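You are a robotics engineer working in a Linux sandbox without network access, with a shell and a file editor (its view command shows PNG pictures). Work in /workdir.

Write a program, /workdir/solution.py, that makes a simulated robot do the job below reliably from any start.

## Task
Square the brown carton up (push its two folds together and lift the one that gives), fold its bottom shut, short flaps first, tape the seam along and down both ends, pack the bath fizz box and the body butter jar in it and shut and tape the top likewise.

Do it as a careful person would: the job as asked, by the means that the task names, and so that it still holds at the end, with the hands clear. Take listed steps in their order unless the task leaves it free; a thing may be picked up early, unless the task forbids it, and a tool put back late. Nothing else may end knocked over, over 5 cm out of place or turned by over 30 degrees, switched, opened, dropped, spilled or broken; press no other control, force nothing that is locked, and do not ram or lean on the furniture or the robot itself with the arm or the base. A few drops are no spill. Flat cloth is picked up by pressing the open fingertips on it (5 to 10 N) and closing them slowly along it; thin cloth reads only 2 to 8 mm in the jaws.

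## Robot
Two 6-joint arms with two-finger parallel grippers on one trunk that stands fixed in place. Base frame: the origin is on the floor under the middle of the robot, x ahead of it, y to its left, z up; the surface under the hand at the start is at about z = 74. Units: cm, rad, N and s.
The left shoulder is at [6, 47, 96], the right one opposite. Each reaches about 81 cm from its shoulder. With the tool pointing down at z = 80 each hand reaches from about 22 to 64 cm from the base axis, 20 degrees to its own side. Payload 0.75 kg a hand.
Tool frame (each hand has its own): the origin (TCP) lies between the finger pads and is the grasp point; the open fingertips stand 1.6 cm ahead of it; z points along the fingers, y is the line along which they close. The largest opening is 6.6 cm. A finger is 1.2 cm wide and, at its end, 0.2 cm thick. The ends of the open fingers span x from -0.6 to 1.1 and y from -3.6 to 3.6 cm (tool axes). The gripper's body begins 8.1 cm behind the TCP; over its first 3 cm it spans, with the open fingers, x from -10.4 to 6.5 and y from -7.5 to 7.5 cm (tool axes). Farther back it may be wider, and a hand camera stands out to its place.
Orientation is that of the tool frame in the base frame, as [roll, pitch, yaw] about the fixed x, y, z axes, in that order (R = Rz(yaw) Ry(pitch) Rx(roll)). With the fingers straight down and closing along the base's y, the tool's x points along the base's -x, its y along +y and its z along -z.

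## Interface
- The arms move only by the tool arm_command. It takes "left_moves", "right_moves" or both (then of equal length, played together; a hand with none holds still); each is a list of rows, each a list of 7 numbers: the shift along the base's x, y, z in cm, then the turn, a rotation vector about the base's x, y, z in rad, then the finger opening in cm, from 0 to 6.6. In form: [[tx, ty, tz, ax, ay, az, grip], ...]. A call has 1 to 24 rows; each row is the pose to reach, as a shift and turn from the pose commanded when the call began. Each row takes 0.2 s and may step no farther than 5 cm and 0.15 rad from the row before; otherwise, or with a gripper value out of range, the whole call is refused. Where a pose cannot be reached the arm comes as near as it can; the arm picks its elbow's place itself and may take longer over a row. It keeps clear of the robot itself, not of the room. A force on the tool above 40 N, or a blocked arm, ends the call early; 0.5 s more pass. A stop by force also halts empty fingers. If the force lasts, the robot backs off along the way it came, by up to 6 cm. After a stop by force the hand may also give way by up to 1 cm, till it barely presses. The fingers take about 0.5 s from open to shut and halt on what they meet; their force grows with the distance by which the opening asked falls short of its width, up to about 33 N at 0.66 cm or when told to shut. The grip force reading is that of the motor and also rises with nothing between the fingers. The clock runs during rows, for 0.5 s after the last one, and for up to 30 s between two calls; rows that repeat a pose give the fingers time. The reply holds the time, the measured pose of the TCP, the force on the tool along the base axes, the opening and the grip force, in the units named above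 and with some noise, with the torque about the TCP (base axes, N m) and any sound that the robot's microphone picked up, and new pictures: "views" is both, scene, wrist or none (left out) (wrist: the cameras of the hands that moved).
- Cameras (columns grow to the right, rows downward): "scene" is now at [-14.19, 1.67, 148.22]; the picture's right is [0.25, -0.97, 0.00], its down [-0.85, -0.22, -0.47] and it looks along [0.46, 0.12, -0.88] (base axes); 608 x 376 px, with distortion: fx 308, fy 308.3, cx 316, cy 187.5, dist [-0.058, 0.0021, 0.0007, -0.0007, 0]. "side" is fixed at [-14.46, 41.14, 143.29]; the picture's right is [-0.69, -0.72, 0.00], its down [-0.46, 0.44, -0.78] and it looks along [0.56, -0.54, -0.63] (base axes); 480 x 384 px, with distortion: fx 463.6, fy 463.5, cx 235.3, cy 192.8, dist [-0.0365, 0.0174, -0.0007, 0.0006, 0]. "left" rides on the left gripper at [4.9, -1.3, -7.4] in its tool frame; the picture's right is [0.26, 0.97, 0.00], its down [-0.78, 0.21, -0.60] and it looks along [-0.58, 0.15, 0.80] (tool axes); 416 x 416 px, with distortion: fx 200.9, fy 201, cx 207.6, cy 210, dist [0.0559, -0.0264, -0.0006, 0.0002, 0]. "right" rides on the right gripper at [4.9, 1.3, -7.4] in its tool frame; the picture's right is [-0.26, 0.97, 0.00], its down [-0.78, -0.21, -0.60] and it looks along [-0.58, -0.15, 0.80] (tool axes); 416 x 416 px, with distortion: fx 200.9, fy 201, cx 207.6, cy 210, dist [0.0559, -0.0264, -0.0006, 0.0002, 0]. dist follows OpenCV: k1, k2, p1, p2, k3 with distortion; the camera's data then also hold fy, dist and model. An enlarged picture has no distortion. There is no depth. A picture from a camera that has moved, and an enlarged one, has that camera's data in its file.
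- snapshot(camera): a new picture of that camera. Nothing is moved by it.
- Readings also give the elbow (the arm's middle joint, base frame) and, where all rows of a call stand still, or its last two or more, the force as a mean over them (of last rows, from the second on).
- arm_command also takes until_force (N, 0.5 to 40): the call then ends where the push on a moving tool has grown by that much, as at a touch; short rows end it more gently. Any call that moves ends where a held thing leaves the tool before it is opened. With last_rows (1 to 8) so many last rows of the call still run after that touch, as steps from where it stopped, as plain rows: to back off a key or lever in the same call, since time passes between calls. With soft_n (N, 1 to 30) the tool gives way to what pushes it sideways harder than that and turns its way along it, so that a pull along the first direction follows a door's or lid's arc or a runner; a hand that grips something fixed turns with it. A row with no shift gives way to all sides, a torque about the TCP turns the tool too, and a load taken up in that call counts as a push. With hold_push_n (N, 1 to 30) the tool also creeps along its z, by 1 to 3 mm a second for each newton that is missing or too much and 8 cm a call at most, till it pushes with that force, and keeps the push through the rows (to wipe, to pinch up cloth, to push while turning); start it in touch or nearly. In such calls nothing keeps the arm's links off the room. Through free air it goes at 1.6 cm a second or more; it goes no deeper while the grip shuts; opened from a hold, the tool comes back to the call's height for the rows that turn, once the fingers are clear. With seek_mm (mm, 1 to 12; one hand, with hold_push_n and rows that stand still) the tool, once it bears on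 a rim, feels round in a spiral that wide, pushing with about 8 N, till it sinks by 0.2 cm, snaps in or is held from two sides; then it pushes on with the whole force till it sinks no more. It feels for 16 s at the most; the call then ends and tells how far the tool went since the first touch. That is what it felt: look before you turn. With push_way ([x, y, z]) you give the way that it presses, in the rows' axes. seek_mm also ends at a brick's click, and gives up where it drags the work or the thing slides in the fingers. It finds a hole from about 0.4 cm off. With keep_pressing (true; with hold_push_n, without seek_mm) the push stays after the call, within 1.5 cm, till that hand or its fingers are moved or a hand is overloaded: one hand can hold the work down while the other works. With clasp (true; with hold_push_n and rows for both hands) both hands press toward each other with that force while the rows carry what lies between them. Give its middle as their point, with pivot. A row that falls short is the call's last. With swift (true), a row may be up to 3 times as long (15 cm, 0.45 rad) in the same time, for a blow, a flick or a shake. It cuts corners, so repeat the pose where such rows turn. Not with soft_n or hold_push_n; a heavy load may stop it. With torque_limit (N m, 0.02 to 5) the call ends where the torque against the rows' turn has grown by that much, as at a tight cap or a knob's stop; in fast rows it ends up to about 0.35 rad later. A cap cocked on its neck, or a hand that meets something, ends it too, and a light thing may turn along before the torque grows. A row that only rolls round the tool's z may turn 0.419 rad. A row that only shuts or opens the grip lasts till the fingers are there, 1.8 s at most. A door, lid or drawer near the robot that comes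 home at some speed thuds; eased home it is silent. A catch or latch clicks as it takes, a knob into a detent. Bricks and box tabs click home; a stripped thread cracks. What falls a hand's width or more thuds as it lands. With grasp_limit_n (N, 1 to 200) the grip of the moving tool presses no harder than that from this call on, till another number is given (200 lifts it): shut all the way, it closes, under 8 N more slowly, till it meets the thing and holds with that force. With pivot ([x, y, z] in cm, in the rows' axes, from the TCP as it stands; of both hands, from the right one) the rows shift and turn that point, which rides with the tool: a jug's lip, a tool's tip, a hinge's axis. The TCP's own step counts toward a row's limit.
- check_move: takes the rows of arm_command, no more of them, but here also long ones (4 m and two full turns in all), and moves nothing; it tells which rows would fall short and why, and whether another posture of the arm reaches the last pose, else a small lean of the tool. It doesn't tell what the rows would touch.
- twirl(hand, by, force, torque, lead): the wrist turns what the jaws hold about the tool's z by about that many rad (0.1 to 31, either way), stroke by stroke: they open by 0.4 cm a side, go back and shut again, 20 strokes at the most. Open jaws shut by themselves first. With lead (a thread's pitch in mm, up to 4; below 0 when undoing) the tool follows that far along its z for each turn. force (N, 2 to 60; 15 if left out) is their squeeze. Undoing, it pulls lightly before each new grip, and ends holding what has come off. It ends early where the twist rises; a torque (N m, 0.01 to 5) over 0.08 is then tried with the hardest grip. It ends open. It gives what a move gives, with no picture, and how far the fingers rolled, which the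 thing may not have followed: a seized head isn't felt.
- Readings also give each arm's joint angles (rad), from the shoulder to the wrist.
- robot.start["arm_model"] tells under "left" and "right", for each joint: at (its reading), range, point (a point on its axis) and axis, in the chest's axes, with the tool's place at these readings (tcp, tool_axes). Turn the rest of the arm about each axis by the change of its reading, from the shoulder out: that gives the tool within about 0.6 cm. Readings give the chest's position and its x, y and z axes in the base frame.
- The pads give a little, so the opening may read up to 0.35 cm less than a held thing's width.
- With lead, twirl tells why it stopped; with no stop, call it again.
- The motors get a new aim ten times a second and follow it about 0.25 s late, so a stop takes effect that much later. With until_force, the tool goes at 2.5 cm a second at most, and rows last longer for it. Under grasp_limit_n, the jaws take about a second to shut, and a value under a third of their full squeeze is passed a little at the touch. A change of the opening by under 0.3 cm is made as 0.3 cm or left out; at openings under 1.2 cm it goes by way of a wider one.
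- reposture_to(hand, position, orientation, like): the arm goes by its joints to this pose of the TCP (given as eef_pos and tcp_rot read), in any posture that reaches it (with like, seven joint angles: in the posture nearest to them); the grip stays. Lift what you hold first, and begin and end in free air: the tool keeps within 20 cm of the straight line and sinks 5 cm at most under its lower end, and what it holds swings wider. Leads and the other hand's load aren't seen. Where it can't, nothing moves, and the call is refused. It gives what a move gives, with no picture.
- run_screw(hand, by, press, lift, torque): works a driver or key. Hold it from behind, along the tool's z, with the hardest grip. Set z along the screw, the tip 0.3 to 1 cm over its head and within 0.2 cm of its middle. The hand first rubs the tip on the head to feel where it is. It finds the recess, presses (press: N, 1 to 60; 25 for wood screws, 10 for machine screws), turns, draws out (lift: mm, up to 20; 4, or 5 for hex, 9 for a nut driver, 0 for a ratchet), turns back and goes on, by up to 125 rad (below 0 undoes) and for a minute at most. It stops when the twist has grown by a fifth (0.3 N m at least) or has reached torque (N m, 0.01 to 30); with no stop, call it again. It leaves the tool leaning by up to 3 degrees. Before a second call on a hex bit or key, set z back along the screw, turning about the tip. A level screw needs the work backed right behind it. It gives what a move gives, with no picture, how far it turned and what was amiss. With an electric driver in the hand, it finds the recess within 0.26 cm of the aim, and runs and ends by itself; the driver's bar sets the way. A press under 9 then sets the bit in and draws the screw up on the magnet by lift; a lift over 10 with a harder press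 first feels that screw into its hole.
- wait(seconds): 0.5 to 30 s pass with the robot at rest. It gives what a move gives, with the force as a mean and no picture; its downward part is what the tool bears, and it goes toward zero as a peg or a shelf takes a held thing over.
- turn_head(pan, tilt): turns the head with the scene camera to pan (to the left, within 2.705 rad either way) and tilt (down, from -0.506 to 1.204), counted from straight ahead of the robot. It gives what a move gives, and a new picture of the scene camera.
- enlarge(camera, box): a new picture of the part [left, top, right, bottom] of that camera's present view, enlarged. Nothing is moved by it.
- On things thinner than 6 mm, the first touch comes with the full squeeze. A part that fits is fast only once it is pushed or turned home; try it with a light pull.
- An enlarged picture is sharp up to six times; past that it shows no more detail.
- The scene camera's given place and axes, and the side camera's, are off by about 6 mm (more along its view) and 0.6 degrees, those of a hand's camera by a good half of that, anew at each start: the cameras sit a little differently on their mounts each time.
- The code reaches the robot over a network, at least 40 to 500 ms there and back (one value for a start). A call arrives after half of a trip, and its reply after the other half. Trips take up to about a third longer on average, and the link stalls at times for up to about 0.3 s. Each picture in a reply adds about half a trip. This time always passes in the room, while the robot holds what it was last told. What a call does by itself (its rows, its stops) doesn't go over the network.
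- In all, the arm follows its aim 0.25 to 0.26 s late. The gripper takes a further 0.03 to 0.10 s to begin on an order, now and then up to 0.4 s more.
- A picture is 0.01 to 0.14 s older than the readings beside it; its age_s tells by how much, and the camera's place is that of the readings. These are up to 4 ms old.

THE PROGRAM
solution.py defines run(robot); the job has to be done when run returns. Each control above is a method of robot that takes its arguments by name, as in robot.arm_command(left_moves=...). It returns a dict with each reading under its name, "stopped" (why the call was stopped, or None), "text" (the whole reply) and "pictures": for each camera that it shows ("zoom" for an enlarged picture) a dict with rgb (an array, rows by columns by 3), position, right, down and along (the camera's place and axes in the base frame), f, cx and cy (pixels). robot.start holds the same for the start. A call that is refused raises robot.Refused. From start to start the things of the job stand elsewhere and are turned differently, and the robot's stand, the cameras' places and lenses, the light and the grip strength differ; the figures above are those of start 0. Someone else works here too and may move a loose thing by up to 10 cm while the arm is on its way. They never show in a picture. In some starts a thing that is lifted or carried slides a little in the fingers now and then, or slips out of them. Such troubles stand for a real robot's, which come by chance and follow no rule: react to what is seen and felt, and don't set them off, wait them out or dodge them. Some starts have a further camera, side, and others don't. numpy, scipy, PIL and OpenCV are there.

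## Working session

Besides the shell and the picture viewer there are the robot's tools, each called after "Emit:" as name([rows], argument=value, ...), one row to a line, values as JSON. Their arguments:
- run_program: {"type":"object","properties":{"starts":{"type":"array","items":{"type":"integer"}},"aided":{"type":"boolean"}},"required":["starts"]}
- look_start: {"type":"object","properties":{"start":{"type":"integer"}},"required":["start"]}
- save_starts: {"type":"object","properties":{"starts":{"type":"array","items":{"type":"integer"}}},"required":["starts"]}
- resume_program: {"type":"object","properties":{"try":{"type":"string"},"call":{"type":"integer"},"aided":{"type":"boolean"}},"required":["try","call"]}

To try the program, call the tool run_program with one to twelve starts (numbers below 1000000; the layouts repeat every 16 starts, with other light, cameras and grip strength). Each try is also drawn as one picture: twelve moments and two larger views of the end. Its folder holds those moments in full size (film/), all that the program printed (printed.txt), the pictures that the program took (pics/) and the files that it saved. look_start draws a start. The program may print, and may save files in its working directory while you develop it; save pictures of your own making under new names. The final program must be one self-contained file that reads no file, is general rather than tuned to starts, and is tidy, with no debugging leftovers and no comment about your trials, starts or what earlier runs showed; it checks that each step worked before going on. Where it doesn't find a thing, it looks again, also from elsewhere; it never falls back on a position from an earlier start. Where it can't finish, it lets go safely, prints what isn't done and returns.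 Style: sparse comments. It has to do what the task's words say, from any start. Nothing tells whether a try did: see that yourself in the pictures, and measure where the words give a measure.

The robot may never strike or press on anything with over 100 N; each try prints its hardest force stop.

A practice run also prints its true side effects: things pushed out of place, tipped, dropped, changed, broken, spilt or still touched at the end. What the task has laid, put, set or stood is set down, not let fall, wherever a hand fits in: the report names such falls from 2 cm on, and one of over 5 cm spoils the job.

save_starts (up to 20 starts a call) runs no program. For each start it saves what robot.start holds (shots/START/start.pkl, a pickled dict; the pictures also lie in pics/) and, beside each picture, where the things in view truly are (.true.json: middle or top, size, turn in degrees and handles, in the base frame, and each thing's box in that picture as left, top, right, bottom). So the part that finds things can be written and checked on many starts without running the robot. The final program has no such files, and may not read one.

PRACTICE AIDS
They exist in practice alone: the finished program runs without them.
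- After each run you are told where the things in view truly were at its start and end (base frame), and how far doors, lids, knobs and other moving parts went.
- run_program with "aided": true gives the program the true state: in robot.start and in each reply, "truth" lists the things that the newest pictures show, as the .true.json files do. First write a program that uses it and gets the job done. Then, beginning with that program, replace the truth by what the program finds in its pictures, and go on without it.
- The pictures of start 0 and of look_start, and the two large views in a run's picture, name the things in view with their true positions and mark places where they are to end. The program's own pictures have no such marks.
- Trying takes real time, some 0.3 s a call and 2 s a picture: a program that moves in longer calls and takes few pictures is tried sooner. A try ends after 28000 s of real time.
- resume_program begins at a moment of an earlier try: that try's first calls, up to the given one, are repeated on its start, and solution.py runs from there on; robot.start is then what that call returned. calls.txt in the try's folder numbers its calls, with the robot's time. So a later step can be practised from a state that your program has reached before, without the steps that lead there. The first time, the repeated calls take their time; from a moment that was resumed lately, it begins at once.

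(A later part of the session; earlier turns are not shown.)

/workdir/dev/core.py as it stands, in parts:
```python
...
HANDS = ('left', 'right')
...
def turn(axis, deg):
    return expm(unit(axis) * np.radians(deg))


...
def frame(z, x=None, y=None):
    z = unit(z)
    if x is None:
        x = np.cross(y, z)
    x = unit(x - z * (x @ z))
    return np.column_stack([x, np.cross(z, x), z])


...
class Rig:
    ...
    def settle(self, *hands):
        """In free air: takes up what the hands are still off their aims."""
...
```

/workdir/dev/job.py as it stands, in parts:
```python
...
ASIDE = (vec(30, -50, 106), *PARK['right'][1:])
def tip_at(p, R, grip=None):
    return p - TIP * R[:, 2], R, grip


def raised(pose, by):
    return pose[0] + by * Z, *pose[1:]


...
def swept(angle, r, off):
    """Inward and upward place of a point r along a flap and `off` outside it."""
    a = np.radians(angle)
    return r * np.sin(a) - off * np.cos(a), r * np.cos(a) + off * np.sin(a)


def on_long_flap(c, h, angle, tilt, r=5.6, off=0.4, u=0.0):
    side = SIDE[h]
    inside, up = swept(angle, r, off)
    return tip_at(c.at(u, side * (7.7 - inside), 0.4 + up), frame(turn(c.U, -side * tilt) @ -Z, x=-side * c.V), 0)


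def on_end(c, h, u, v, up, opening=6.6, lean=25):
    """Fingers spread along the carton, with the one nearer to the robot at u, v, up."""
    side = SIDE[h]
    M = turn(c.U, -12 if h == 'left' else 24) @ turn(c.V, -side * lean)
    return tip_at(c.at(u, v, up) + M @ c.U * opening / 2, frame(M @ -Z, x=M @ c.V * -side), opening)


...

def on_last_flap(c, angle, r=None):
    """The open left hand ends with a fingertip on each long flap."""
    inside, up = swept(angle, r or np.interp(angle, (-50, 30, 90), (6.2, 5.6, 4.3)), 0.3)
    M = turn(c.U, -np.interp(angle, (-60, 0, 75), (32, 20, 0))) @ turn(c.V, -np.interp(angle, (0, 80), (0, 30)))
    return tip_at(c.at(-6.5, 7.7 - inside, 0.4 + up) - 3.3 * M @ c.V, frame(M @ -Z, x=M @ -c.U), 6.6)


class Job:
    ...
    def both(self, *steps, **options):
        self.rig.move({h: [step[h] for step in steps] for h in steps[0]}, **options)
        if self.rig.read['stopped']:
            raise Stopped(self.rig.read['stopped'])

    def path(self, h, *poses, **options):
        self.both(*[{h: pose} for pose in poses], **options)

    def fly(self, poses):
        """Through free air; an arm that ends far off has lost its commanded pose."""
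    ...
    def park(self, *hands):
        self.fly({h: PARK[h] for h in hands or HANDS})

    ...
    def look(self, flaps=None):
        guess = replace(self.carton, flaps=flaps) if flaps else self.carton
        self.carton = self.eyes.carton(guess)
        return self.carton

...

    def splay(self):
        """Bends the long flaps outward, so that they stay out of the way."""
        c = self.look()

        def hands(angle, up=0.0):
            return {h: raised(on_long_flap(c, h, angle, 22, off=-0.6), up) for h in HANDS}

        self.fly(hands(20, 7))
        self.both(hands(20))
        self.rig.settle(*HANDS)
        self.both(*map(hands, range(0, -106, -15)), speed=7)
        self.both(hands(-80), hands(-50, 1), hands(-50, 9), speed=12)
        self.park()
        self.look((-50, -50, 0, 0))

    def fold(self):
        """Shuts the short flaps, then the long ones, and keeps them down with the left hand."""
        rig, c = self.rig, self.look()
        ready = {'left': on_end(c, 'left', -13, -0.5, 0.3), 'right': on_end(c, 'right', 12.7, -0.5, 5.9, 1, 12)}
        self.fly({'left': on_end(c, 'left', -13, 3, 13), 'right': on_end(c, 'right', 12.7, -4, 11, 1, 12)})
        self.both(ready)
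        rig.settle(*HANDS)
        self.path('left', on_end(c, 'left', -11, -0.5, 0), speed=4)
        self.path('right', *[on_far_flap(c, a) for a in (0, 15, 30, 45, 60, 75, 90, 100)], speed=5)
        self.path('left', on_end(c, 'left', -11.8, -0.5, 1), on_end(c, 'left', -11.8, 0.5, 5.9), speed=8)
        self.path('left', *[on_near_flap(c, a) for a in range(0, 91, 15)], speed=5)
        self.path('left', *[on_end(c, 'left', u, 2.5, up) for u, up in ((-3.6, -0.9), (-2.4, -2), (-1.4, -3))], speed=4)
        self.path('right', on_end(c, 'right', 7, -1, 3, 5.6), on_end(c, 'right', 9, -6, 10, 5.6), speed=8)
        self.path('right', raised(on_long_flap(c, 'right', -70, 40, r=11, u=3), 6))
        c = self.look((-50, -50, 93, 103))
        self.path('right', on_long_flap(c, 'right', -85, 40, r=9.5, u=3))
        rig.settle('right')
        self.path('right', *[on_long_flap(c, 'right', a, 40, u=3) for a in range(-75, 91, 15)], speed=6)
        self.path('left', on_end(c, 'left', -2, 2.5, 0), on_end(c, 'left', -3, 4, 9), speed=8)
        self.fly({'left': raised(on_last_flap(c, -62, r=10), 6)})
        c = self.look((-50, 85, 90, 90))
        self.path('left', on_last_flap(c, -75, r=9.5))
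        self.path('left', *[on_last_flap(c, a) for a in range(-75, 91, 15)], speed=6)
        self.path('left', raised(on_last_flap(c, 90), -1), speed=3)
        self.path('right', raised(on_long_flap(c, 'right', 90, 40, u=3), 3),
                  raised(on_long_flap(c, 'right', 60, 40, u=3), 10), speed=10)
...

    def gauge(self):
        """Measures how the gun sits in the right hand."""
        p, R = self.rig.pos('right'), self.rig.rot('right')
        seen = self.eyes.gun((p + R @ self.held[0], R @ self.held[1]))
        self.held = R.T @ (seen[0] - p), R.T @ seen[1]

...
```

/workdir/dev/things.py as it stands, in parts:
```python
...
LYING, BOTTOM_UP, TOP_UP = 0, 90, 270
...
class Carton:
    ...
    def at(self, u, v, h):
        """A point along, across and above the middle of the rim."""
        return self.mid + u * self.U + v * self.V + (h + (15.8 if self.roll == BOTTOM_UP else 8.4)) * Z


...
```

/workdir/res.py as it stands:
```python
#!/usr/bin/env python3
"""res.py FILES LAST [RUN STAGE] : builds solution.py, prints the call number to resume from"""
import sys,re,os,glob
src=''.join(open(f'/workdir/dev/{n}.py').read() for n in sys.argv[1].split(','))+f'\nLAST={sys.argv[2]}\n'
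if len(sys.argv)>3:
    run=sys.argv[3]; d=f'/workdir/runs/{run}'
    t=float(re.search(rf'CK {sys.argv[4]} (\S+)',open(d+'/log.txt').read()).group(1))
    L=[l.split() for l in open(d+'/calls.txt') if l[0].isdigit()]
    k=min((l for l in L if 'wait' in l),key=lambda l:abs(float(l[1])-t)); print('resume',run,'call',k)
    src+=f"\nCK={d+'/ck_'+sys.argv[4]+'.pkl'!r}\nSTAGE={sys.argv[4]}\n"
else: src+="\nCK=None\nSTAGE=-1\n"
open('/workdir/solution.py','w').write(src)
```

View /workdir/runs/054_start7/film.png

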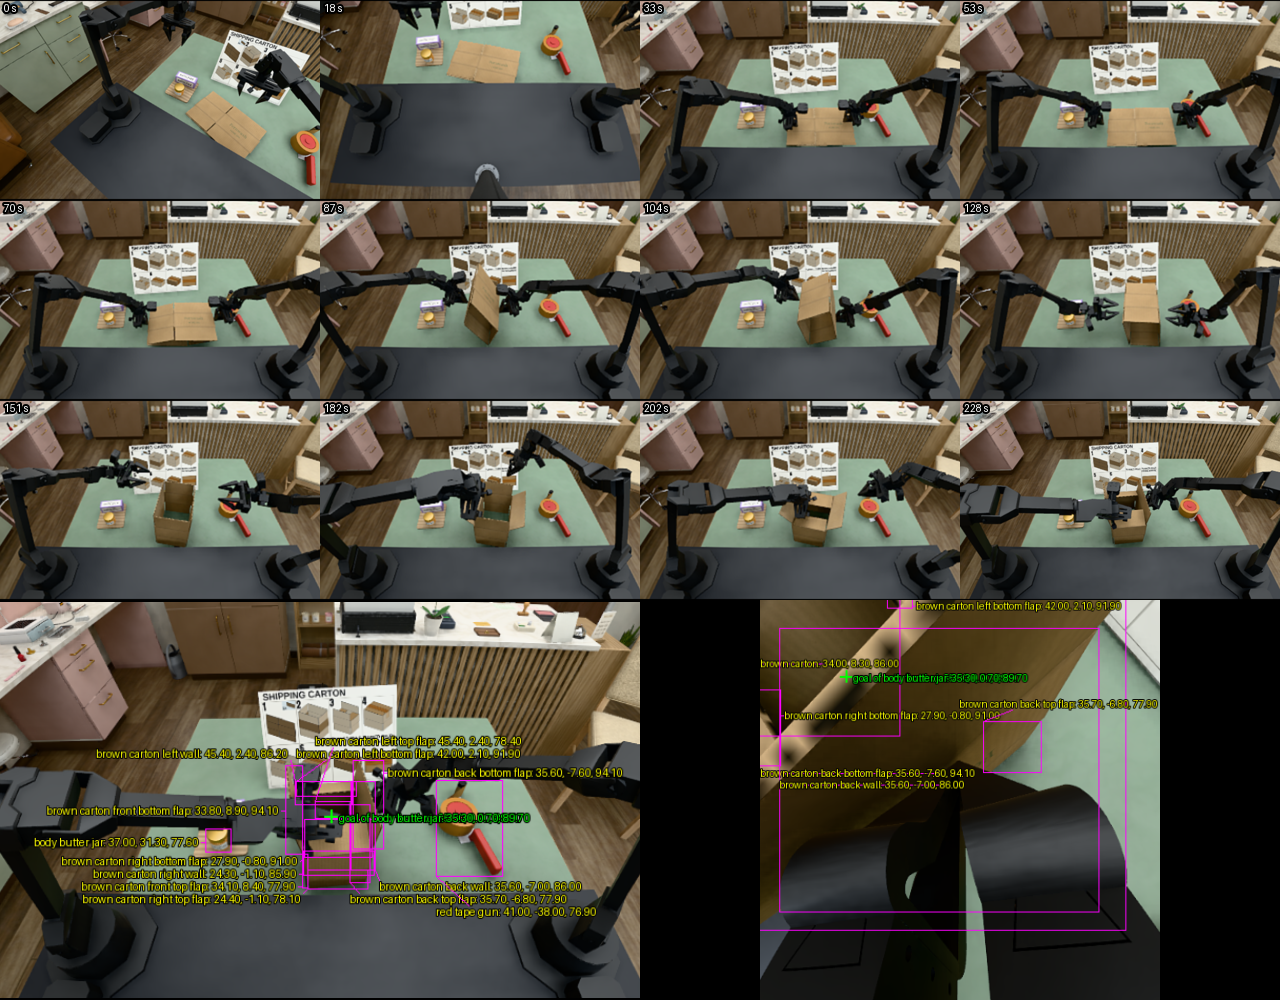

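```bash
cd /workdir && grep -n "^def " dev/e8.py dev/e9.py dev/e10.py dev/e11.py dev/e12.py dev/e16.py dev/e17.py dev/e18.py | cut -c1-90; sed -n 1,85p dev/e9.py | cut -c1-220
```

```text
dev/e8.py:1:def run(robot):
dev/e9.py:2:def square(g):
dev/e9.py:37:def clasp_poses(c,V,d,tilt,gap,grip=6.6):
dev/e9.py:43:def both(g,*steps,**o): return g.move({h:[s[h] for s in steps] for h in HANDS
dev/e9.py:44:def rebend(g,poses,bend):
dev/e9.py:51:def squeeze(g,pose,V,want=14):
dev/e9.py:57:def stand(g):
dev/e9.py:76:def run(robot):
dev/e10.py:2:def square(g):
dev/e10.py:37:def clasp_poses(c,V,d,tilt,gap,grip=6.6):
dev/e10.py:43:def both(g,*steps,**o): return g.move({h:[s[h] for s in steps] for h in HAND
dev/e10.py:44:def rebend(g,poses,bend):
dev/e10.py:51:def squeeze(g,pose,V,want=14):
dev/e10.py:57:def stand(g):
dev/e10.py:79:def run(robot):
dev/e11.py:2:def square(g):
dev/e11.py:37:def clasp_poses(c,V,d,tilt,gap,grip=6.6):
dev/e11.py:43:def both(g,*steps,**o): return g.move({h:[s[h] for s in steps] for h in HAND
dev/e11.py:44:def rebend(g,poses,bend):
dev/e11.py:51:def squeeze(g,pose,V,want=14):
dev/e11.py:57:def stand(g,T=0):
dev/e11.py:78:def run(robot):
dev/e12.py:1:def carton(g,tag=''):
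dev/e12.py:5:def shorts(g):
dev/e12.py:26:def longs(g):
dev/e16.py:1:def byjoints(g,h,*qs):
dev/e16.py:14:def resume_gun(g):
dev/e16.py:16:def first(g):
dev/e16.py:29:def cut(g):
dev/e16.py:41:def held(g):
dev/e16.py:50:def pick(g,gx=4.3):
dev/e17.py:1:def gunback(g):
dev/e17.py:7:def tumble(g,c,yaw,outline,sense,grasp,c1,yaw1,x0,tilt=(0,0)):
dev/e17.py:22:def pose_now(g,fake):
dev/e17.py:26:def flip1(g):
dev/e17.py:29:def flip2(g):
dev/e17.py:34:def up_rim(g,tag='rim'):
dev/e17.py:38:def splay2(g):
dev/e17.py:45:def pack1(g,name,u,v,slide,off,tilt):
dev/e17.py:58:def pack(g):
dev/e18.py:1:def roll_over(g,c,yaw,outline,angle,grasp,c1,yaw1,x0,tl_,tr_):
dev/e18.py:27:def flip(g):
dev/e18.py:30:def fingers(m,h,u,v,hh,lead,o=6.6,tilt=25):
dev/e18.py:35:def far_short(m,f,lead=0.8):
dev/e18.py:38:def near_short(m,f,r=5.9):
dev/e18.py:40:def last_long(m,f,u=-6.5,r=None,up=0):
dev/e18.py:44:def fold(g):
dev/e18.py:65:def tape(g):
SIDE={'left':1,'right':-1}
def square(g):
    c = vec(*truth(g)['brown carton']['centre']); yaw=truth(g)['brown carton']['yaw']
    Q = turn(Z,yaw+90); W = lambda *v: vec(c[0],c[1],0)+Q@vec(*v)
    def RL(t): return Q@frame(turn(X,-t)@-Z, x=Y)
    def RR(t): return Q@frame(turn(X,t)@-Z, x=-Y)
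    def wall():
        T=truth(g)
        return T['brown carton left wall']['now'] if 'brown carton left wall' in T else 180-T['brown carton back wall']['now']
    L,R = RL(22),RR(22)
    g.move({'left':[tp(W(0,13,82),L,0),tp(W(0,13,76),L,0)],'right':[tp(W(0,-28,82),R,0),tp(W(0,-28,76),R,0)]})
    g.settle(*HANDS)
    zl,zr=74.45,74.75
    for dl,dr in ((0,0),(0.15,0.15),(-0.1,0.3),(0.2,-0.2)):
        c = vec(*truth(g)['brown carton']['centre'])
        g.move({'left':[tp(W(0,12.5,zl+dl+.5),L),tp(W(0,11.3,zl+dl),L)],'right':[tp(W(0,-27.5,zr+dr+.5),R),tp(W(0,-26.3,zr+dr),R)]},speed=3)
        for k in range(3,7):
            yl,yr = 11.3-0.4*k, -26.3+0.4*k
            ok=g.move({'left':[tp(W(0,yl,zl+dl),L)],'right':[tp(W(0,yr,zr+dr),R)]},speed=2)
            if not ok or g.force('left')[1]-g.force('right')[1]>36: break
        g.move({'right':[tp(W(0,yr+.05,zr+dr+1.2),R),tp(W(0,yr+.3,zr+dr+3.2),R)]},speed=2); cstate(g,'up')
        if wall()>4 or 'mock' in os.getcwd(): break
        g.move({'right':[tp(W(0,yr,zr),R)]},speed=4)
        g.move({'left':[tp(W(0,yl+0.5,zl),L),tp(W(0,13,zl+0.3),L)],'right':[tp(W(0,yr-0.5,zr),R),tp(W(0,-28,zr+0.3),R)]},speed=4)
    def at(th,rho,tl_,tr_,mid,inl=0,inr=0):
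        r,a=np.radians([rho,th-rho]); A=21*vec(0,np.cos(r),np.sin(r)); C=15*vec(0,-np.cos(a),np.sin(a))
        B=vec(0,mid-(A+C)[1]/2,74.35); L,R=RL(tl_),RR(tr_); d=min(1,rho/15)*0.8; e=min(1,(th-rho)/20)*0.7
        return {'left':tp(W(*(B+A+(0.1-inl)*Y))+L[:,2]*d+L[:,0]*0.5*d,L),'right':tp(W(*(B+C+inr*Y))+R[:,2]*e+R[:,0]*0.35,R)}
    def go(*a,speed=5):
        g.move({h:[v] for h,v in at(*a).items()},speed=speed); cstate(g,f'at {a[:2]}')
    for a in ((25,0,22,22,-6.8,0.5,0.3),(40,8,22,22,-7,0.3,0.2),(60,20,25,22,-7),(75,28,28,22,-7),(90,37,32,24,-7),(105,46,36,26,-7),(120,56,40,30,-7),(133,66,40,34,-7)): go(*a)
    zoom(g,'scene',W(0,-7,84),26)
    g.take(g.robot.wait(seconds=10)); cstate(g,'held')
    for a in ((120,68,38,40,-7),(108,72,34,46,-7),(100,78,30,50,-7),(97,85,30,52,-7),(95,91,30,52,-7)): go(*a)
    zoom(g,'scene',W(0,-7,84),26)
    g.move({'left':[(g.arm['left'].p+vec(0,6,0),None,None)],'right':[(g.arm['right'].p+vec(0,-4,2),None,None)]},speed=3); cstate(g,'released')
def clasp_poses(c,V,d,tilt,gap,grip=6.6):
    out={}; t=np.radians(tilt)
    for h,s in SIDE.items():
        R=frame(-s*V*np.cos(t)-d*np.sin(t),x=s*V*np.sin(t)-d*np.cos(t))
        out[h]=(c+s*V*(7.87+gap)-R@vec(-0.6,0,TIP),R,grip)
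    return out
def both(g,*steps,**o): return g.move({h:[s[h] for s in steps] for h in HANDS},**o)
def rebend(g,poses,bend):
    g.move({h:[(vec(*g.arm[h].p[:2],max(g.arm[h].p[2],poses[h][0][2])),None,poses[h][2])] for h in poses})
    for h,(p,R,_) in poses.items():
        q=g.arm[h].ik(p,R,bend)
        if q is None: raise Trouble('no ik')
        g.repose(h,q)
    cstate(g,'rebent')
def squeeze(g,pose,V,want=14):
    both(g,pose(0.5),speed=4); base=(g.force('left')-g.force('right'))@V
    for gap in np.arange(-0.4,-2.2,-0.3):
        both(g,pose(gap),speed=2); f=(g.force('left')-g.force('right'))@V-base; cstate(g,f'squeeze {gap:.1f} f={f:.0f}')
        if f>want: break
    return gap
def stand(g):
    snap(g,'scene'); t=cstate(g,'lying'); w=t.R[:,1]; U=unit(vec(w[0],w[1],0)); V=np.cross(Z,U); c=t.c
    if 'mock' in os.getcwd(): c=vec(35,-9,84.85)
    c=vec(c[0],c[1],85.3)
    d=-U; rebend(g,clasp_poses(c+12*Z,V,unit(Z-U),25,8),-1); both(g,clasp_poses(c,V,d,25,4)); g.settle(*HANDS); cstate(g,'beside')
    gap=squeeze(g,lambda k:clasp_poses(c,V,d,25,k),V); zoom(g,'scene',c,26)
    Vn=Y; c1=vec(36,c[1],0)
    def at(a,up=4.5):
        r=np.radians(a); z=74+11.9*np.sin(r)+10.85*np.cos(r)+up; k=a/90; Vk=unit(V*(1-k)+Vn*k)
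        return clasp_poses(vec(*(c*(1-k)+c1*k)[:2],z),Vk,turn(Vk,a)@-np.cross(Vk,Z),25,gap)
    both(g,at(0,3),speed=4); cstate(g,'lifted'); g.take(g.robot.wait(seconds=3)); cstate(g,'lifted later')
    for a in range(15,91,15):
        both(g,at(a-7),at(a),speed=8); cstate(g,f'{a}')
        if a==45: zoom(g,'scene',c,26)
    both(g,at(90,0.2),speed=3); cstate(g,'down')
    c=vec(*c1[:2],86.1)
    both(g,clasp_poses(c,Vn,Z,25,3),speed=3); cstate(g,'free'); zoom(g,'scene',c,26)
    both(g,clasp_poses(c+14*Z,Vn,Z,25,8))
STAGES=[('lying',square),('standing',stand)]
def run(robot):
    todo=STAGES
    if CK and 'mock' not in os.getcwd():
        g,extra=load_ck(robot,CK); todo=STAGES[[s[0] for s in STAGES].index(STAGE)+1:]
    else:
        g = Rig(robot)
        for h in HANDS: g.repose(h)
        head(g,0.0,0.85)
    for name,f in todo:
        f(g); snap(g,'scene'); cstate(g,name); save_ck(g,name)
```

```bash
cd /workdir && sed -n 5,42p dev/e12.py | cut -c1-230
```

```text
def shorts(g):
    c,U,V=carton(g,'begin')
    END={'left':-1,'right':1}
    def pose(f,r=5.2,up=0):
        out={}; a=np.radians(f)
        for h,e in END.items():
            s=SIDE[h]; z=turn(V,e*8-6)@turn(U,-s*22)@-Z
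            R=frame(z,x=s*V)
            P=c+e*U*10.7+Z*(3.9+up)+r*(Z*np.cos(a)-e*U*np.sin(a))+0.35*(e*U*np.cos(a)+Z*np.sin(a))
            out[h]=tp(P,R,0)
        return out
    rebend(g,pose(-18,up=4.5),1); both(g,pose(-18)); g.settle(*HANDS); cstate(g,'ready')
    def fold(to,hold,frm):
        for f in list(range(frm,to,15))+[to]:
            both(g,pose(f),speed=4)
            if f in(30,60,to): cstate(g,f'f {f}')
        if hold: g.take(g.robot.wait(seconds=hold))
        zoom(g,'scene',c,26)
        both(g,*[pose(f) for f in range(to-15,14,-15)],speed=6); cstate(g,'back'); g.take(g.robot.wait(seconds=3)); cstate(g,'later')
    fold(90,0,0); fold(90,20,30); fold(108,0,30); fold(108,20,30)
    both(g,pose(25,up=6))
def longs(g):
    c,U,V=carton(g,'begin')
    def pose(f,r=5.2,up=0):
        out={}; a=np.radians(f)
        for h,s in SIDE.items():
            R=frame(turn(U,-s*30)@-Z,x=s*V if 0 else -s*V)
            P=c+s*V*7.7+Z*(4.3+up)+r*(Z*np.cos(a)-s*V*np.sin(a))+0.35*(s*V*np.cos(a)+Z*np.sin(a))
            out[h]=tp(P,R,0)
        return out
    both(g,pose(-25,up=9),free=True); both(g,pose(-25)); g.settle(*HANDS)
    for f in (0,8,16,24,32,45,60,75,90):
        ok=both(g,pose(f),speed=3); cstate(g,f'f {f}')
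        if f in (24,90): zoom(g,'scene',c,26)
        if not ok: break
    g.take(g.robot.wait(seconds=5))
    both(g,*[pose(f) for f in range(f-15,-16,-15)],speed=6); cstate(g,'back'); zoom(g,'scene',c,26)
STAGES=[('lying',square),('standing',stand),('shorts',shorts),('longs',longs)]
```

```bash
cd /workdir && sed -n 1,38p dev/e13.py | cut -c1-250; grep -l "shorts\|def fold" runs/*/solution.py | sed 's/runs.//; s/.solution.py//' | paste -sd' '
```

```text
def carton(g,tag=''):
    t=cstate(g,tag)
    if 'mock' in os.getcwd(): t=CT(); t.c=vec(35.7,-7.4,85.9); t.R=turn(Z,-12)@np.diag([-1.,1,-1])[:,[0,2,1]]; t.th=np.pi/2
    U=unit(vec(*t.R[:2,0],0)); U*=np.sign(U[0]); return t.c,U,np.cross(Z,U)
END={'left':-1,'right':1}
def crease_pose(c,U,V,f,r=4,up=0,w=None):
    out={}; a=np.radians(f)
    for h,e in END.items():
        s=SIDE[h]; inw=-e*U; M=turn(U,-s*(18 if e>0 else 5)); up_=M@Z; t=np.radians(25)
        z=inw*np.sin(t)-up_*np.cos(t); R=frame(z,x=M@(s*V)); across=inw*np.cos(t)+up_*np.sin(t)
        A=r*np.sin(a)-0.3*np.cos(a); H=r*np.cos(a)+0.3*np.sin(a)
        o=w or (6 if f<=95 else min(6,(A+0.2)/np.cos(t)))
        P=c+e*U*10.68+Z*(3.9+up+H)+inw*A-across*o/2
        out[h]=tp(P,R,o)
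    return out
def over(g):
    c,U,V=carton(g,'begin'); pose=lambda *a,**k: crease_pose(c,U,V,*a,**k)
    both(g,pose(50,up=4),free=True); both(g,pose(50,up=1)); g.settle(*HANDS); cstate(g,'ready')
    def fold(to,hold,frm):
        for f in list(range(frm,to,15))+[to]:
            ok=both(g,pose(f),speed=4)
            if f in(90,to): cstate(g,f'f {f}')
            if not ok: break
        if hold: g.take(g.robot.wait(seconds=hold))
        cstate(g,f'held {hold} o={g.opening("left")},{g.opening("right")} gf={g.read["left_gripper_force"]},{g.read["right_gripper_force"]}'); zoom(g,'scene',c,26)
        both(g,*[pose(f) for f in range(to-15,59,-15)],speed=6); cstate(g,'back')
    fold(135,0,60); fold(150,0,75); fold(165,0,75); fold(165,15,75)
    both(g,pose(60,up=5)); g.take(g.robot.wait(seconds=20)); cstate(g,'later')
def longs(g):
    c,U,V=carton(g,'begin')
    def pose(f,r=5.2,up=0):
        out={}; a=np.radians(f)
        for h,s in SIDE.items():
            R=frame(turn(U,-s*33)@-Z,x=-s*V)
            P=c+s*V*7.7+Z*(4.3+up)+r*(Z*np.cos(a)-s*V*np.sin(a))+0.35*(s*V*np.cos(a)+Z*np.sin(a))
            out[h]=tp(P,R,0)
        return out
    both(g,pose(-25,up=7),free=True); both(g,pose(-25)); g.settle(*HANDS)
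026_start44 027_start44 028_start44 029_start44 030_start44 031_start44 032_start44 033_start44 034_start44 035_start44 036_start44 037_start44 038_start44 039_start44 040_start44 041_start44 042_start44 043_start44 044_start44 045_start44 046_start0 046_start1 046_start12 046_start13 046_start14 046_start6 046_start7 046_start8 047_start7 048_start7 049_start12 050_start0 050_start6 050_start7 050_start8 051_start6 051_start7 051_start8 052_start14 052_start6 052_start7 052_start8 053_start14 053_start6 053_start7 053_start8 054_start7
```

```bash
cd /workdir && for r in 026 027 028 029; do echo "== $r"; cut -c1-150 runs/${r}_start44/log.txt | grep -vE "^\s" | head -42 | awk 'NR%2==1' | sed -E 's/ t=[0-9.]+//' | cut -c1-120; done 2>/dev/null | head -70; cat dev/e14.py | head -30 | cut -c1-200
```

```text
== 026
begin c=35.5,-6.5,85.9 e1=-1.00,-0.01,0.00 top=-0.00,0.00,-1.00 th=85 B[-0 0 0 0] T[0 0 0 0] | l 36.0,9.5,100.0 e=-0.1,0
ready c=35.5,-6.5,85.9 e1=-1.00,-0.01,0.00 top=-0.00,0.00,-1.00 th=85 B[-0 0 0 0] T[0 0 0 0] | l 22.9,-6.6,94.2 e=0.0,0.
f 60 c=35.7,-7.2,85.9 e1=-1.00,0.04,0.00 top=-0.00,0.00,-1.00 th=82 B[-5 -5 44 43] T[0 1 0 0] | l 27.9,-7.5,93.8 e=-1.2,
back c=36.0,-6.8,85.9 e1=-1.00,0.07,0.00 top=-0.00,0.00,-1.00 th=86 B[-1 -2 36 34] T[2 -0 0 0] | l 25.8,-6.6,95.0 e=-0.0
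f 30 c=36.0,-6.8,85.9 e1=-1.00,0.07,0.00 top=-0.00,0.00,-1.00 th=86 B[-1 -2 36 34] T[2 -0 0 0] | l 27.1,-6.7,94.5 e=0.1,
f 90 c=36.0,-6.9,85.9 e1=-1.00,0.09,-0.00 top=0.00,-0.00,-1.00 th=86 B[-4 -4 75 73] T[1 0 0 0] | l 29.6,-7.0,91.7 e=-0.4
later c=36.0,-6.9,85.9 e1=-0.99,0.11,-0.00 top=0.00,0.00,-1.00 th=87 B[-1 -1 45 43] T[1 0 0 0] | l 25.8,-6.5,95.0 e=-0.0
f 60 c=35.8,-7.0,85.9 e1=-0.99,0.11,-0.00 top=0.00,-0.00,-1.00 th=87 B[-1 -1 59 56] T[1 1 0 0] | l 29.0,-6.8,93.0 e=-0.2
back c=35.9,-7.3,85.9 e1=-0.99,0.15,-0.00 top=0.00,0.00,-1.00 th=89 B[-2 -1 47 44] T[-0 2 0 0] | l 26.1,-6.5,95.0 e=-0.0
f 30 c=35.9,-7.3,85.9 e1=-0.99,0.15,-0.00 top=0.00,0.00,-1.00 th=89 B[-2 -1 47 44] T[-0 2 0 0] | l 27.2,-6.7,94.6 e=0.1,
f 108 c=35.8,-7.3,85.9 e1=-0.98,0.18,-0.00 top=0.00,0.00,-1.00 th=90 B[-2 -3 108 103] T[0 0 0 0] | l 29.7,-6.8,89.2 e=-0
later c=35.7,-7.4,85.9 e1=-0.98,0.21,0.00 top=-0.00,-0.00,-1.00 th=90 B[-2 -1 66 62] T[0 0 0 0] | l 26.1,-6.5,95.0 e=0.1
CK shorts 191.4
f 0 c=35.8,-7.3,85.9 e1=-0.98,0.20,0.00 top=-0.00,-0.00,-1.00 th=90 B[4 5 66 62] T[0 0 0 0] | l 37.5,0.7,95.3 e=0.1,0.2,
f 16 c=35.8,-6.8,85.9 e1=-0.98,0.22,0.00 top=-0.00,-0.00,-1.00 th=90 B[6 6 66 62] T[3 0 0 0] | l 38.8,0.8,95.0 e=1.6,1.7
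f 32 c=35.4,-5.4,85.9 e1=-0.94,0.34,0.00 top=-0.00,0.00,-1.00 th=90 B[6 6 66 62] T[2 0 0 0] | l 41.0,1.1,94.4 e=4.0,3.4,
f 60 c=37.2,-3.8,85.9 e1=-0.86,0.52,0.00 top=-0.00,0.00,-1.00 th=90 B[6 5 66 62] T[2 -1 0 0] | l 43.8,1.7,94.3 e=-0.0,0.
longs c=33.3,-6.3,85.9 e1=-0.96,0.28,0.00 top=-0.00,0.00,-1.00 th=90 B[1 1 66 62] T[1 1 0 0] | l 37.5,1.2,96.9 e=-0.2,-0
== 027
begin c=35.8,-7.5,85.9 e1=-0.98,0.21,-0.00 top=0.00,-0.00,-1.00 th=90 B[-2 -2 67 62] T[0 0 0 0] | l 26.8,-6.6,100.9 e=0.
f 90 c=35.9,-7.5,85.9 e1=-0.98,0.21,-0.00 top=0.00,0.00,-1.00 th=90 B[-2 -2 93 78] T[0 0 0 0] | l 26.6,-5.6,88.9 e=0.1,0
held 0 o=3.71,3.67 gf=1.9,1.0 c=35.7,-7.6,85.9 e1=-0.98,0.18,-0.00 top=0.00,-0.00,-1.00 th=90 B[-2 -2 133 125] T[1 0 0 0
f 90 c=35.6,-7.4,85.9 e1=-0.98,0.19,-0.00 top=0.00,0.00,-1.00 th=90 B[-2 -2 93 80] T[1 0 0 0] | l 26.6,-5.6,89.0 e=0.1,0
held 0 o=2.66,2.63 gf=2.1,2.0 c=36.0,-7.6,85.9 e1=-0.98,0.18,-0.00 top=0.00,-0.00,-1.00 th=89 B[-1 -2 146 141] T[1 0 0 0
f 90 c=35.9,-7.7,85.9 e1=-0.98,0.18,0.00 top=-0.00,-0.00,-1.00 th=89 B[-1 -1 82 78] T[1 0 0 0] | l 26.8,-5.9,90.1 e=0.3,
back c=35.9,-7.7,85.9 e1=-0.98,0.18,0.00 top=-0.00,-0.00,-1.00 th=89 B[-1 -1 82 78] T[2 0 0 0] | l 26.0,-5.8,92.3 e=0.1,
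held 15 o=2.77,2.74 gf=1.5,1.7 c=36.0,-7.8,85.9 e1=-0.98,0.18,0.00 top=-0.00,-0.00,-1.00 th=89 B[-1 -1 138 123] T[2 -0 0
later c=35.9,-7.8,85.9 e1=-0.98,0.19,0.00 top=-0.00,-0.00,-1.00 th=89 B[-1 -1 82 78] T[2 -0 0 0] | l 25.9,-5.9,97.4 e=0.
CK over 272.0
f 0 c=35.9,-7.8,85.9 e1=-0.98,0.19,0.00 top=-0.00,-0.00,-1.00 th=89 B[4 5 82 78] T[2 -0 0 0] | l 37.8,0.1,96.4 e=0.3,0.0
f 30 c=36.0,-7.5,85.9 e1=-0.98,0.20,0.00 top=-0.00,-0.00,-1.00 th=90 B[14 18 82 79] T[3 -1 0 0] | l 39.3,-1.1,96.2 e=2.3
back c=34.4,-7.0,85.9 e1=-0.98,0.19,0.00 top=-0.00,0.00,-1.00 th=90 B[14 12 82 80] T[1 0 0 0] | l 37.6,-1.1,97.3 e=0.4,0
CK longs 296.0
== 028
lying c=35.2,-6.6,84.5 e1=0.02,-0.24,-0.97 top=1.00,0.06,0.00 th=76 B[-0 0 0 0] T[-0 0 0 0] | l 34.9,4.5,94.6 e=0.2,0.0,
beside c=35.2,-6.6,84.5 e1=0.02,-0.24,-0.97 top=1.00,0.06,0.00 th=76 B[-0 0 0 0] T[-0 0 0 0] | l 32.5,4.8,87.1 e=-0.2,0.
squeeze -0.7 f=26 c=35.5,-6.6,84.9 e1=-0.00,-0.00,-1.00 top=1.00,0.07,-0.00 th=90 B[-0 0 0 0] T[-0 0 0 0] | l 33.4,0.8,8
30 c=34.4,-6.4,91.6 e1=-0.50,0.02,-0.87 top=0.86,-0.08,-0.50 th=91 B[-0 0 0 0] T[-0 0 0 0] | l 34.7,1.3,94.2 e=0.4,0.5,-
90 c=32.7,-5.8,88.8 e1=-0.97,0.23,0.00 top=-0.01,-0.04,-1.00 th=88 B[-0 0 0 0] T[-0 0 0 0] | l 37.1,1.0,89.8 e=0.5,0.6,-
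skew -10.8 c=32.3,-6.7,85.9 e1=-1.00,-0.04,0.00 top=-0.00,-0.00,-1.00 th=101 B[-0 0 0 0] T[-0 0 0 0] | l 31.3,1.8,87.9 e
skew -38.7 c=32.3,-6.7,85.9 e1=-1.00,-0.04,0.00 top=-0.00,-0.00,-1.00 th=101 B[-0 0 0 0] T[-0 0 0 0] | l 18.0,5.1,88.2 e
free c=32.3,-6.7,85.9 e1=-1.00,-0.04,0.00 top=-0.00,-0.00,-1.00 th=101 B[-0 0 0 0] T[-0 0 0 0] | l 17.6,5.1,88.3 e=0.0,0
CK standing 90.1
rebent c=32.0,-6.0,85.9 e1=-0.99,-0.10,0.00 top=-0.00,0.00,-1.00 th=94 B[-0 0 0 0] T[0 0 0 0] | l 32.1,-1.2,99.5 e=-0.0,
f -30 c=32.1,-6.7,85.9 e1=-0.99,-0.13,0.00 top=-0.00,-0.00,-1.00 th=90 B[-30 -28 0 0] T[0 0 0 0] | l 31.8,3.1,95.7 e=-0.
f -90 c=32.1,-6.6,85.9 e1=-0.99,-0.13,0.00 top=-0.00,-0.00,-1.00 th=89 B[-84 -84 0 0] T[-0 1 0 0] | l 31.9,6.6,91.2 e=0.
back c=32.1,-6.6,85.9 e1=-0.99,-0.13,0.00 top=-0.00,-0.00,-1.00 th=89 B[-50 -50 0 0] T[0 1 0 0] | l 32.0,5.3,101.3 e=0.1
CK splayed 110.4
== 029
lying c=35.2,-6.6,84.5 e1=0.02,-0.24,-0.97 top=1.00,0.06,0.00 th=76 B[-0 0 0 0] T[-0 0 0 0] | l 34.9,4.5,94.6 e=0.2,0.0,
beside c=35.2,-6.6,84.5 e1=0.02,-0.24,-0.97 top=1.00,0.06,0.00 th=76 B[-0 0 0 0] T[-0 0 0 0] | l 32.4,4.7,87.1 e=-0.3,0.
squeeze -0.7 f=26 c=35.5,-6.7,84.9 e1=-0.00,0.00,-1.00 top=1.00,0.08,-0.00 th=90 B[-0 0 0 0] T[-0 0 0 0] | l 33.2,0.7,87
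30 c=34.4,-6.5,91.6 e1=-0.50,0.02,-0.87 top=0.86,-0.07,-0.50 th=91 B[-0 0 0 0] T[-0 0 0 0] | l 34.7,1.2,94.2 e=0.3,0.4,-
90 c=32.8,-5.9,88.8 e1=-0.97,0.23,0.00 top=-0.01,-0.03,-1.00 th=88 B[-0 0 0 0] T[-0 0 0 0] | l 37.1,0.9,89.9 e=0.4,0.5,-
skew -0.9 c=32.8,-5.9,86.5 e1=-0.97,0.22,0.01 top=-0.02,-0.04,-1.00 th=91 B[-0 0 0 0] T[-0 0 0 0] | l 36.7,1.0,87.6 e=0.
skew -0.3 c=32.8,-5.9,86.7 e1=-0.97,0.23,0.00 top=-0.00,-0.00,-1.00 th=89 B[-0 0 0 0] T[-0 0 0 0] | l 37.0,0.9,88.1 e=0.
free c=32.9,-6.0,85.9 e1=-0.97,0.23,0.00 top=-0.00,0.00,-1.00 th=90 B[-0 0 0 0] T[0 0 0 0] | l 37.0,4.1,87.3 e=-0.3,0.1,
CK standing 80.8
rebent c=32.9,-6.0,85.9 e1=-0.97,0.23,0.00 top=-0.00,0.00,-1.00 th=90 B[-0 0 0 0] T[0 0 0 0] | l 34.1,-0.7,99.4 e=0.0,0.
f -30 c=32.7,-6.0,85.9 e1=-0.97,0.23,0.00 top=-0.00,0.00,-1.00 th=90 B[-28 -28 0 0] T[0 0 0 0] | l 34.8,3.2,95.5 e=-0.4,
f -90 c=32.8,-5.6,85.9 e1=-0.98,0.22,0.00 top=-0.00,0.00,-1.00 th=90 B[-83 -84 0 0] T[3 -2 0 0] | l 36.0,6.9,91.2 e=0.0,
back c=32.8,-5.6,85.9 e1=-0.97,0.22,0.00 top=-0.00,-0.00,-1.00 th=90 B[-50 -49 0 0] T[2 -1 0 0] | l 35.8,5.5,101.3 e=0.1
CK splayed 101.3
ready c=32.8,-5.6,85.9 e1=-0.97,0.22,0.00 top=-0.00,-0.00,-1.00 th=90 B[-50 -49 0 0] T[2 -1 0 0] | l 20.3,-2.8,93.1 e=-0
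f 60 c=35.4,-6.6,85.9 e1=-0.97,0.24,0.00 top=0.00,0.00,-1.00 th=87 B[-50 -49 12 61] T[1 1 0 0] | l 22.3,-4.0,91.4 e=-0.5
f 90 c=35.7,-6.8,85.9 e1=-0.98,0.22,0.00 top=-0.00,0.00,-1.00 th=84 B[-50 -49 16 71] T[1 0 0 0] | l 22.6,-4.5,90.5 e=-0.
f 120 c=35.5,-6.9,85.9 e1=-0.98,0.21,0.00 top=-0.00,-0.00,-1.00 th=86 B[-50 -49 6 83] T[1 1 0 0] | l 22.8,-4.5,88.2 e=-1
shorts c=35.4,-6.7,85.9 e1=-0.97,0.25,-0.00 top=0.00,-0.00,-1.00 th=93 B[-50 -49 6 43] T[1 1 0 0] | l 22.3,-3.7,96.2 e=-
rim c=35.4,-6.7,85.9 e1=-0.97,0.25,-0.00 top=0.00,-0.00,-1.00 th=93 B[-50 -49 6 43] T[1 1 0 0] | l 22.3,-3.7,96.2 e=-0.0
END={'left':-1,'right':1}
class Rim:
    def __init__(s,g,tag='rim'):
        t=cstate(g,tag)
        if 'mock' in os.getcwd(): t=CT(); t.c=vec(31.9,-5.9,85.9); t.R=turn(Z,-12)@np.diag([-1.,1,-1])[:,[0,2,1]]; t.th=np.pi/2
        U=unit(vec(*t.R[:2,0],0)); s.U=U*np.sign(U[0]); s.V=np.cross(Z,s.U); s.c=t.c; s.o=t.c+3.9*Z
    def at(s,u,v,h): return s.o+u*s.U+v*s.V+h*Z
    def long(s,h,f,tilt,r=5.6,off=0.4,u=0,up=0):
        k=SIDE[h]; a=np.radians(f); R=frame(turn(s.U,-k*tilt)@-Z,x=-k*s.V)
        return tp(s.at(u,k*(7.7-r*np.sin(a)+off*np.cos(a)),0.4+up+r*np.cos(a)+off*np.sin(a)),R,0)
    def end(s,h,A,H,o):
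        e=END[h]; k=SIDE[h]; inw=-e*s.U; M=turn(s.U,-k*(20 if e>0 else 12)); up_=M@Z; t=np.radians(25)
        z=inw*np.sin(t)-up_*np.cos(t); R=frame(z,x=M@(k*s.V)); across=inw*np.cos(t)+up_*np.sin(t)
        return tp(s.at(e*(10.68-A),0,H)-across*o/2,R,o)
    def short(s,h,f,lead=0):
        a=np.radians(f); r=np.interp(f,(30,105),(5.9,4.2)); A=r*np.sin(a)-0.3*np.cos(a); H=r*np.cos(a)+0.3*np.sin(a)
        return s.end(h,A+lead*np.interp(f,(0,15,45,75),(0,1,1,0)),H,min(np.interp(f,(15,60),(1,6)),(A+0.2)/0.9 if f>95 else 9))
    def wedge(s,u,hh,tilt=25,side=12,v=2.5):
        M=turn(s.U,-side); t=np.radians(tilt); z=s.U*np.sin(t)-M@Z*np.cos(t); across=s.U*np.cos(t)+M@Z*np.sin(t)
        return tp(s.at(u,v,hh)-3.45*across,frame(z,x=-M@s.V),6.6)
    def hold(s,u,hh,tilt=20):
        return tp(s.at(u,0,hh),frame(turn(s.V,-tilt)@-Z,x=s.U),6.6)
def two(f,*a,**k): return {h:f(h,*a,**k) for h in HANDS}
PARK={'left':vec(28,20,107),'right':vec(28,-29,107)}
def transit(g,m,poses,bend=1):
    g.move({h:[(PARK[h],None,None)] for h in poses},speed=18)
    for h,(p,R,o) in poses.items():
        if g.arm[h].q[4]*bend<0: g.repose(h,g.arm[h].ik(PARK[h],R,bend))
    g.move({h:[(PARK[h],R,o)] for h,(p,R,o) in poses.items()},free=True,spin=0.65)
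    g.move({h:[v] for h,v in poses.items()},speed=18)
```

```bash
cd /workdir && sed -n 31,62p dev/e14.py | cut -c1-220; sed -n 1,34p dev/e15.py | cut -c1-220
```

```text
def splay(g):
    m=Rim(g); pose=lambda f,**k: two(m.long,f,22,off=-0.6,**k)
    transit(g,m,pose(20,up=6)); both(g,pose(20)); g.settle(*HANDS); cstate(g,'ready')
    for fs in ((0,-15,-30),(-45,-60),(-75,-90),(-105,)):
        both(g,*[pose(f) for f in fs],speed=5); cstate(g,f'f {fs[-1]}')
    zoom(g,'scene',m.c,26)
    both(g,pose(-80),pose(-50,up=1),pose(-50,up=7),speed=8); cstate(g,'back')
def shorts(g):
    m=Rim(g)
    transit(g,m,{h:m.end(h,-1,10,1) for h in HANDS}); both(g,two(m.end,-2,8,1)); both(g,{'left':m.end('left',-2,1,1),'right':m.end('right',-2,5.9,1)}); g.settle(*HANDS); cstate(g,'ready')
    g.move({'left':[m.end('left',0,1,1)]},speed=4)
    for h in ('right','left'):
        if h=='left': g.move({h:[m.end(h,-1.5,1,1),m.end(h,-1.5,5.9,1)]},speed=8)
        for fs in ((0,15),(30,),(45,60),(75,90),(105,)):
            g.move({h:[m.short(h,f,0.8) for f in fs]},speed=4); cstate(g,f'{h} {fs[-1]}')
    zoom(g,'scene',m.c,26)
    both(g,two(m.short,120),speed=4); cstate(g,'120')
    both(g,two(m.short,100),two(m.short,75),two(m.end,3,5,6),two(m.end,3,9,6),speed=7); cstate(g,'back')
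def longs(g):
    m=Rim(g)
    transit(g,m,{'left':m.wedge(5.0,12),'right':m.long('right',-70,40,r=11,u=3,up=6)}); g.move({'left':[m.wedge(5.0,5)],'right':[m.long('right',-85,40,r=9.5,u=3)]}); g.settle(*HANDS); cstate(g,'ready')
    for u,hh in ((5,2.5),(5,1),(4.8,-0.2)):
        g.move({'left':[m.wedge(u,hh)]},speed=4); cstate(g,f'wedge {hh}')
    zoom(g,'scene',m.c,26)
    for fs in ((-85,-70,-55),(-40,-25),(-10,0),(15,30),(45,60),(75,90)):
        g.move({'right':[m.long('right',f,40,u=3) for f in fs]},speed=5); cstate(g,f'right {fs[-1]}')
        if fs[-1] in(30,90): zoom(g,'scene',m.c,26)
    g.move({'left':[m.wedge(4,3),m.wedge(3,9)]},speed=6); m2=Rim(g,'out')
    transit(g,m,{'left':m.long('left',-70,40,r=11,up=6)}); g.move({'left':[m.long('left',-85,40,r=9.5)]})
    for fs in ((-85,-70,-55,-40,-25),(-10,0,15,30),(45,60,75,90)):
        g.move({'left':[m2.long('left',f,40) for f in fs]},speed=5); cstate(g,f'left {fs[-1]}')
    g.take(g.robot.wait(seconds=3)); zoom(g,'scene',m.c,26)
SEEN=set()
def news(g):
    for n,t in truth(g).items():
        if 'carton' not in n and n not in SEEN or 'tape' in n and 'gun' not in n: log('   NEW',{k:v for k,v in t.items() if k!='box'})
        SEEN.add(n)
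    for k,v in g.read.items():
        if k not in SEEN and k not in('pictures','truth','text') and not k.startswith(('left_','right_')): log('   KEY',k,str(v)[:150])
        if 'sound' not in k: SEEN.add(k)
def holding(g):
    m=Rim(g)
    g.move({'right':[m.long('right',f,40,u=3) for f in (15,35,55,75,92)]},speed=6)
    p,R,o=m.hold(-6.5,9); transit(g,m,{'left':(p+1.5*m.V,R,o)})
    for hh,v in ((4,1.5),(1.5,0.5),(0.3,0),(-0.5,0)):
        p,R,o=m.hold(-6.5,hh); g.move({'left':[(p+v*m.V,R,o)]},speed=4); cstate(g,f'hold {hh}')
    g.move({'right':[m.long('right',90,40,u=3,up=3),m.long('right',60,40,u=3,up=9)]},speed=8); cstate(g,'alone'); zoom(g,'scene',m.c,26)
    transit(g,m,{'right':(vec(30,-30,106),DOWN,5)})
    H,p,R=pick_gun(g); head(g,-0.25,0.85); H.update('lifted')
    g.arm['right'].gun=(H.p,H.R,p,R)
def taping(g):
    snap(g,'scene'); m=Rim(g); H=Held(g); az=np.degrees(np.arctan2(m.U[1],m.U[0]))
    if 'mock' not in os.getcwd(): H.p,H.R=g.arm['right'].gun[:2]
    def P(u,h,lean,v=0): return H.pose(m.at(u,v,h),lean,az)
    def step(tag,*ps,speed=4,pic=False):
        ok=g.move({'right':[P(*p) for p in ps]},speed=speed); cstate(g,tag); news(g)
        t=gun_truth(g,g.rot('right')@H.R)
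        if t: r=t[0]+t[1]@ROLLER-m.o; log(f'      roller u,v,h={r@m.U:.1f},{r@m.V:.1f},{r[2]:.1f} lean={np.degrees(np.arctan2(t[1][:,0]@m.U,-t[1][2,0])):.0f} axis={fmt(t[1][:,2],2)}')
        if pic: zoom(g,'scene',m.c,24)
    g.move({'right':[P(9,6,-10,-16)]},free=True); snap(g,'scene'); H.update('upright')
    g.move({'right':[P(14.5,0,-12,-12),P(14.5,-5.5,-15)]},speed=10); g.settle('right'); H.update('far')
    step('touch',(11.9,-5.5,-15),speed=2); step('press',(11.4,-5.5,-15),speed=2); snap(g,'right')
    step('up',(11.4,-2.5,-15)); step('up',(11.4,0.5,-12))
    step('corner',(11.2,1.2,-10),(10.5,1.4,-8),speed=2)
    step('top',(6,1.3,-5),pic=True); step('top',(1.5,1.3,0),pic=True); snap(g,'right')
    g.arm['right'].rim=m.__dict__
```

```bash
cd /workdir && python3 - <<'EOF'
s=open('dev/job.py').read()
a=s.index("def on_end("); b=s.index("def on_last_flap(")
s=s[:a]+'''def at_near_end(c, u, v, up):
    """The left fingers spread along the carton, with the nearer and lower one at u, v, up."""
    M = turn(c.U, -15) @ turn(c.V, -26)
    return tip_at(c.at(u, v, up) + 3.3 * M @ c.U, frame(M @ -Z, x=M @ -c.V), 6.6)


def on_near_flap(c, angle):
    inside, up = swept(angle, 5.9, 0.3)
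    return at_near_end(c, inside - 10.68, np.interp(angle, (40, 90), (-1.5, 2.3)), up)


def on_far_flap(c, angle):
    inside, up = swept(angle, np.interp(angle, (30, 95), (6, 4.6)), 0.3)
    inside += np.interp(angle, (0, 15, 45, 75), (0, 0.6, 0.6, 0))
    M = turn(c.U, 8) @ turn(c.V, 18)
    return tip_at(c.at(10.68 - inside, np.interp(angle, (40, 90), (-1.5, -3.3)), up), frame(M @ -Z, x=M @ c.V), 0)


'''+s[b:]
a=s.index("    def splay(self)"); b=s.index("    def gauge(")
s=s[:a]+'''    def splay(self):
        """Bends long flaps out of the hands' way. The right one of the empty carton only balances the push."""
        c = self.look()
        empty = c.roll == BOTTOM_UP

        def hands(angle, up=0.0):
            other = np.interp(angle, (-105, -70, -50, 20), (-5, -30, -50, 20)) if empty else angle
            return {h: raised(on_long_flap(c, h, a, 22, off=-0.6), up) for h, a in zip(HANDS, (angle, other))}

        self.fly(hands(20, 7))
        self.both(hands(20))
        self.rig.settle(*HANDS)
        self.both(*map(hands, range(0, -106, -15)), speed=7)
        right = on_long_flap(c, 'right', 10 if empty else -50, 22, off=-0.6)
        self.both(*[{'left': hands(angle, up)['left'], 'right': raised(right, up)}
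                    for angle, up in ((-50, 1), (-50, 9))], speed=10)
        self.park()
        self.look((-50, 0 if empty else -50, 0, 0))

    def fold(self):
        """Shuts the short flaps, then the long ones, and keeps them down with the left hand."""
        rig, c = self.rig, self.look()
        splayed = c.flaps[1]
        self.fly({'left': at_near_end(c, -13, 3, 13), 'right': raised(on_far_flap(c, -20), 6)})
        self.both({'left': at_near_end(c, -13, -1.5, 0.3), 'right': on_far_flap(c, -20)})
        rig.settle(*HANDS)
        self.path('left', at_near_end(c, -11, -1.5, 0), speed=4)
        self.path('right', *[on_far_flap(c, a) for a in (0, 15, 30, 45, 60, 75, 85, 94)], speed=5)
        self.path('left', at_near_end(c, -11.8, -1.5, 1), at_near_end(c, -11.8, -1.5, 5.9), speed=8)
        self.path('left', *[on_near_flap(c, a) for a in range(0, 91, 15)], speed=5)
        self.path('left', *[at_near_end(c, u, 2.3, up) for u, up in ((-3.4, -0.7), (-2.2, -1.8), (-1.3, -3.1))], speed=4)
        self.path('right', raised(on_far_flap(c, 90), 3), raised(on_far_flap(c, 45), 8), speed=10)
        clear = splayed - 25
        self.path('right', raised(on_long_flap(c, 'right', clear, 40, r=11, u=3), 6))
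        c = self.look((-50, splayed, 93, 103))
        self.path('right', on_long_flap(c, 'right', clear - 10, 40, r=9, u=3))
        rig.settle('right')
        self.path('right', *[on_long_flap(c, 'right', a, 40, np.interp(a, (0, 90), (6.4, 5.2)), u=3)
                             for a in np.linspace(clear, 90, 10)], speed=6)
        self.path('right', raised(on_long_flap(c, 'right', 90, 40, 5.2, u=3), -0.8), speed=3)
        self.path('left', at_near_end(c, -2, 2.5, 0), at_near_end(c, -3, 4, 9), speed=8)
        self.fly({'left': raised(on_last_flap(c, -62, r=10), 6)})
        c = self.look((-50, 88, 90, 90))
        self.path('left', on_last_flap(c, -75, r=9.5))
        self.path('left', *[on_last_flap(c, a) for a in range(-75, 91, 15)], speed=6)
        self.path('left', raised(on_last_flap(c, 90), -1), speed=3)
        self.path('right', raised(on_long_flap(c, 'right', 90, 40, u=3), 3),
                  raised(on_long_flap(c, 'right', 60, 40, u=3), 10), speed=10)
        self.fly({'right': ASIDE})
        self.look((90, 90, 90, 90))

'''+s[b:]
open('dev/job.py','w').write(s)
EOF
./res.py core,things,stub,job,hooks 99 && python3 dev/mock.py 7 2>&1 | tail -3;  ./res.py core,things,stub,job,hooks 7 053_start7 2
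```

```text
  File "/workdir/solution.py", line 209, in joints
    raise Trouble(f'the {h} hand cannot reach {np.round(aim[h][0])}')
<run_path>.Trouble: the right hand cannot reach [ 45. -11. 103.]
resume 053_start7 call ['108', '162.6', 's', 'wait']
```

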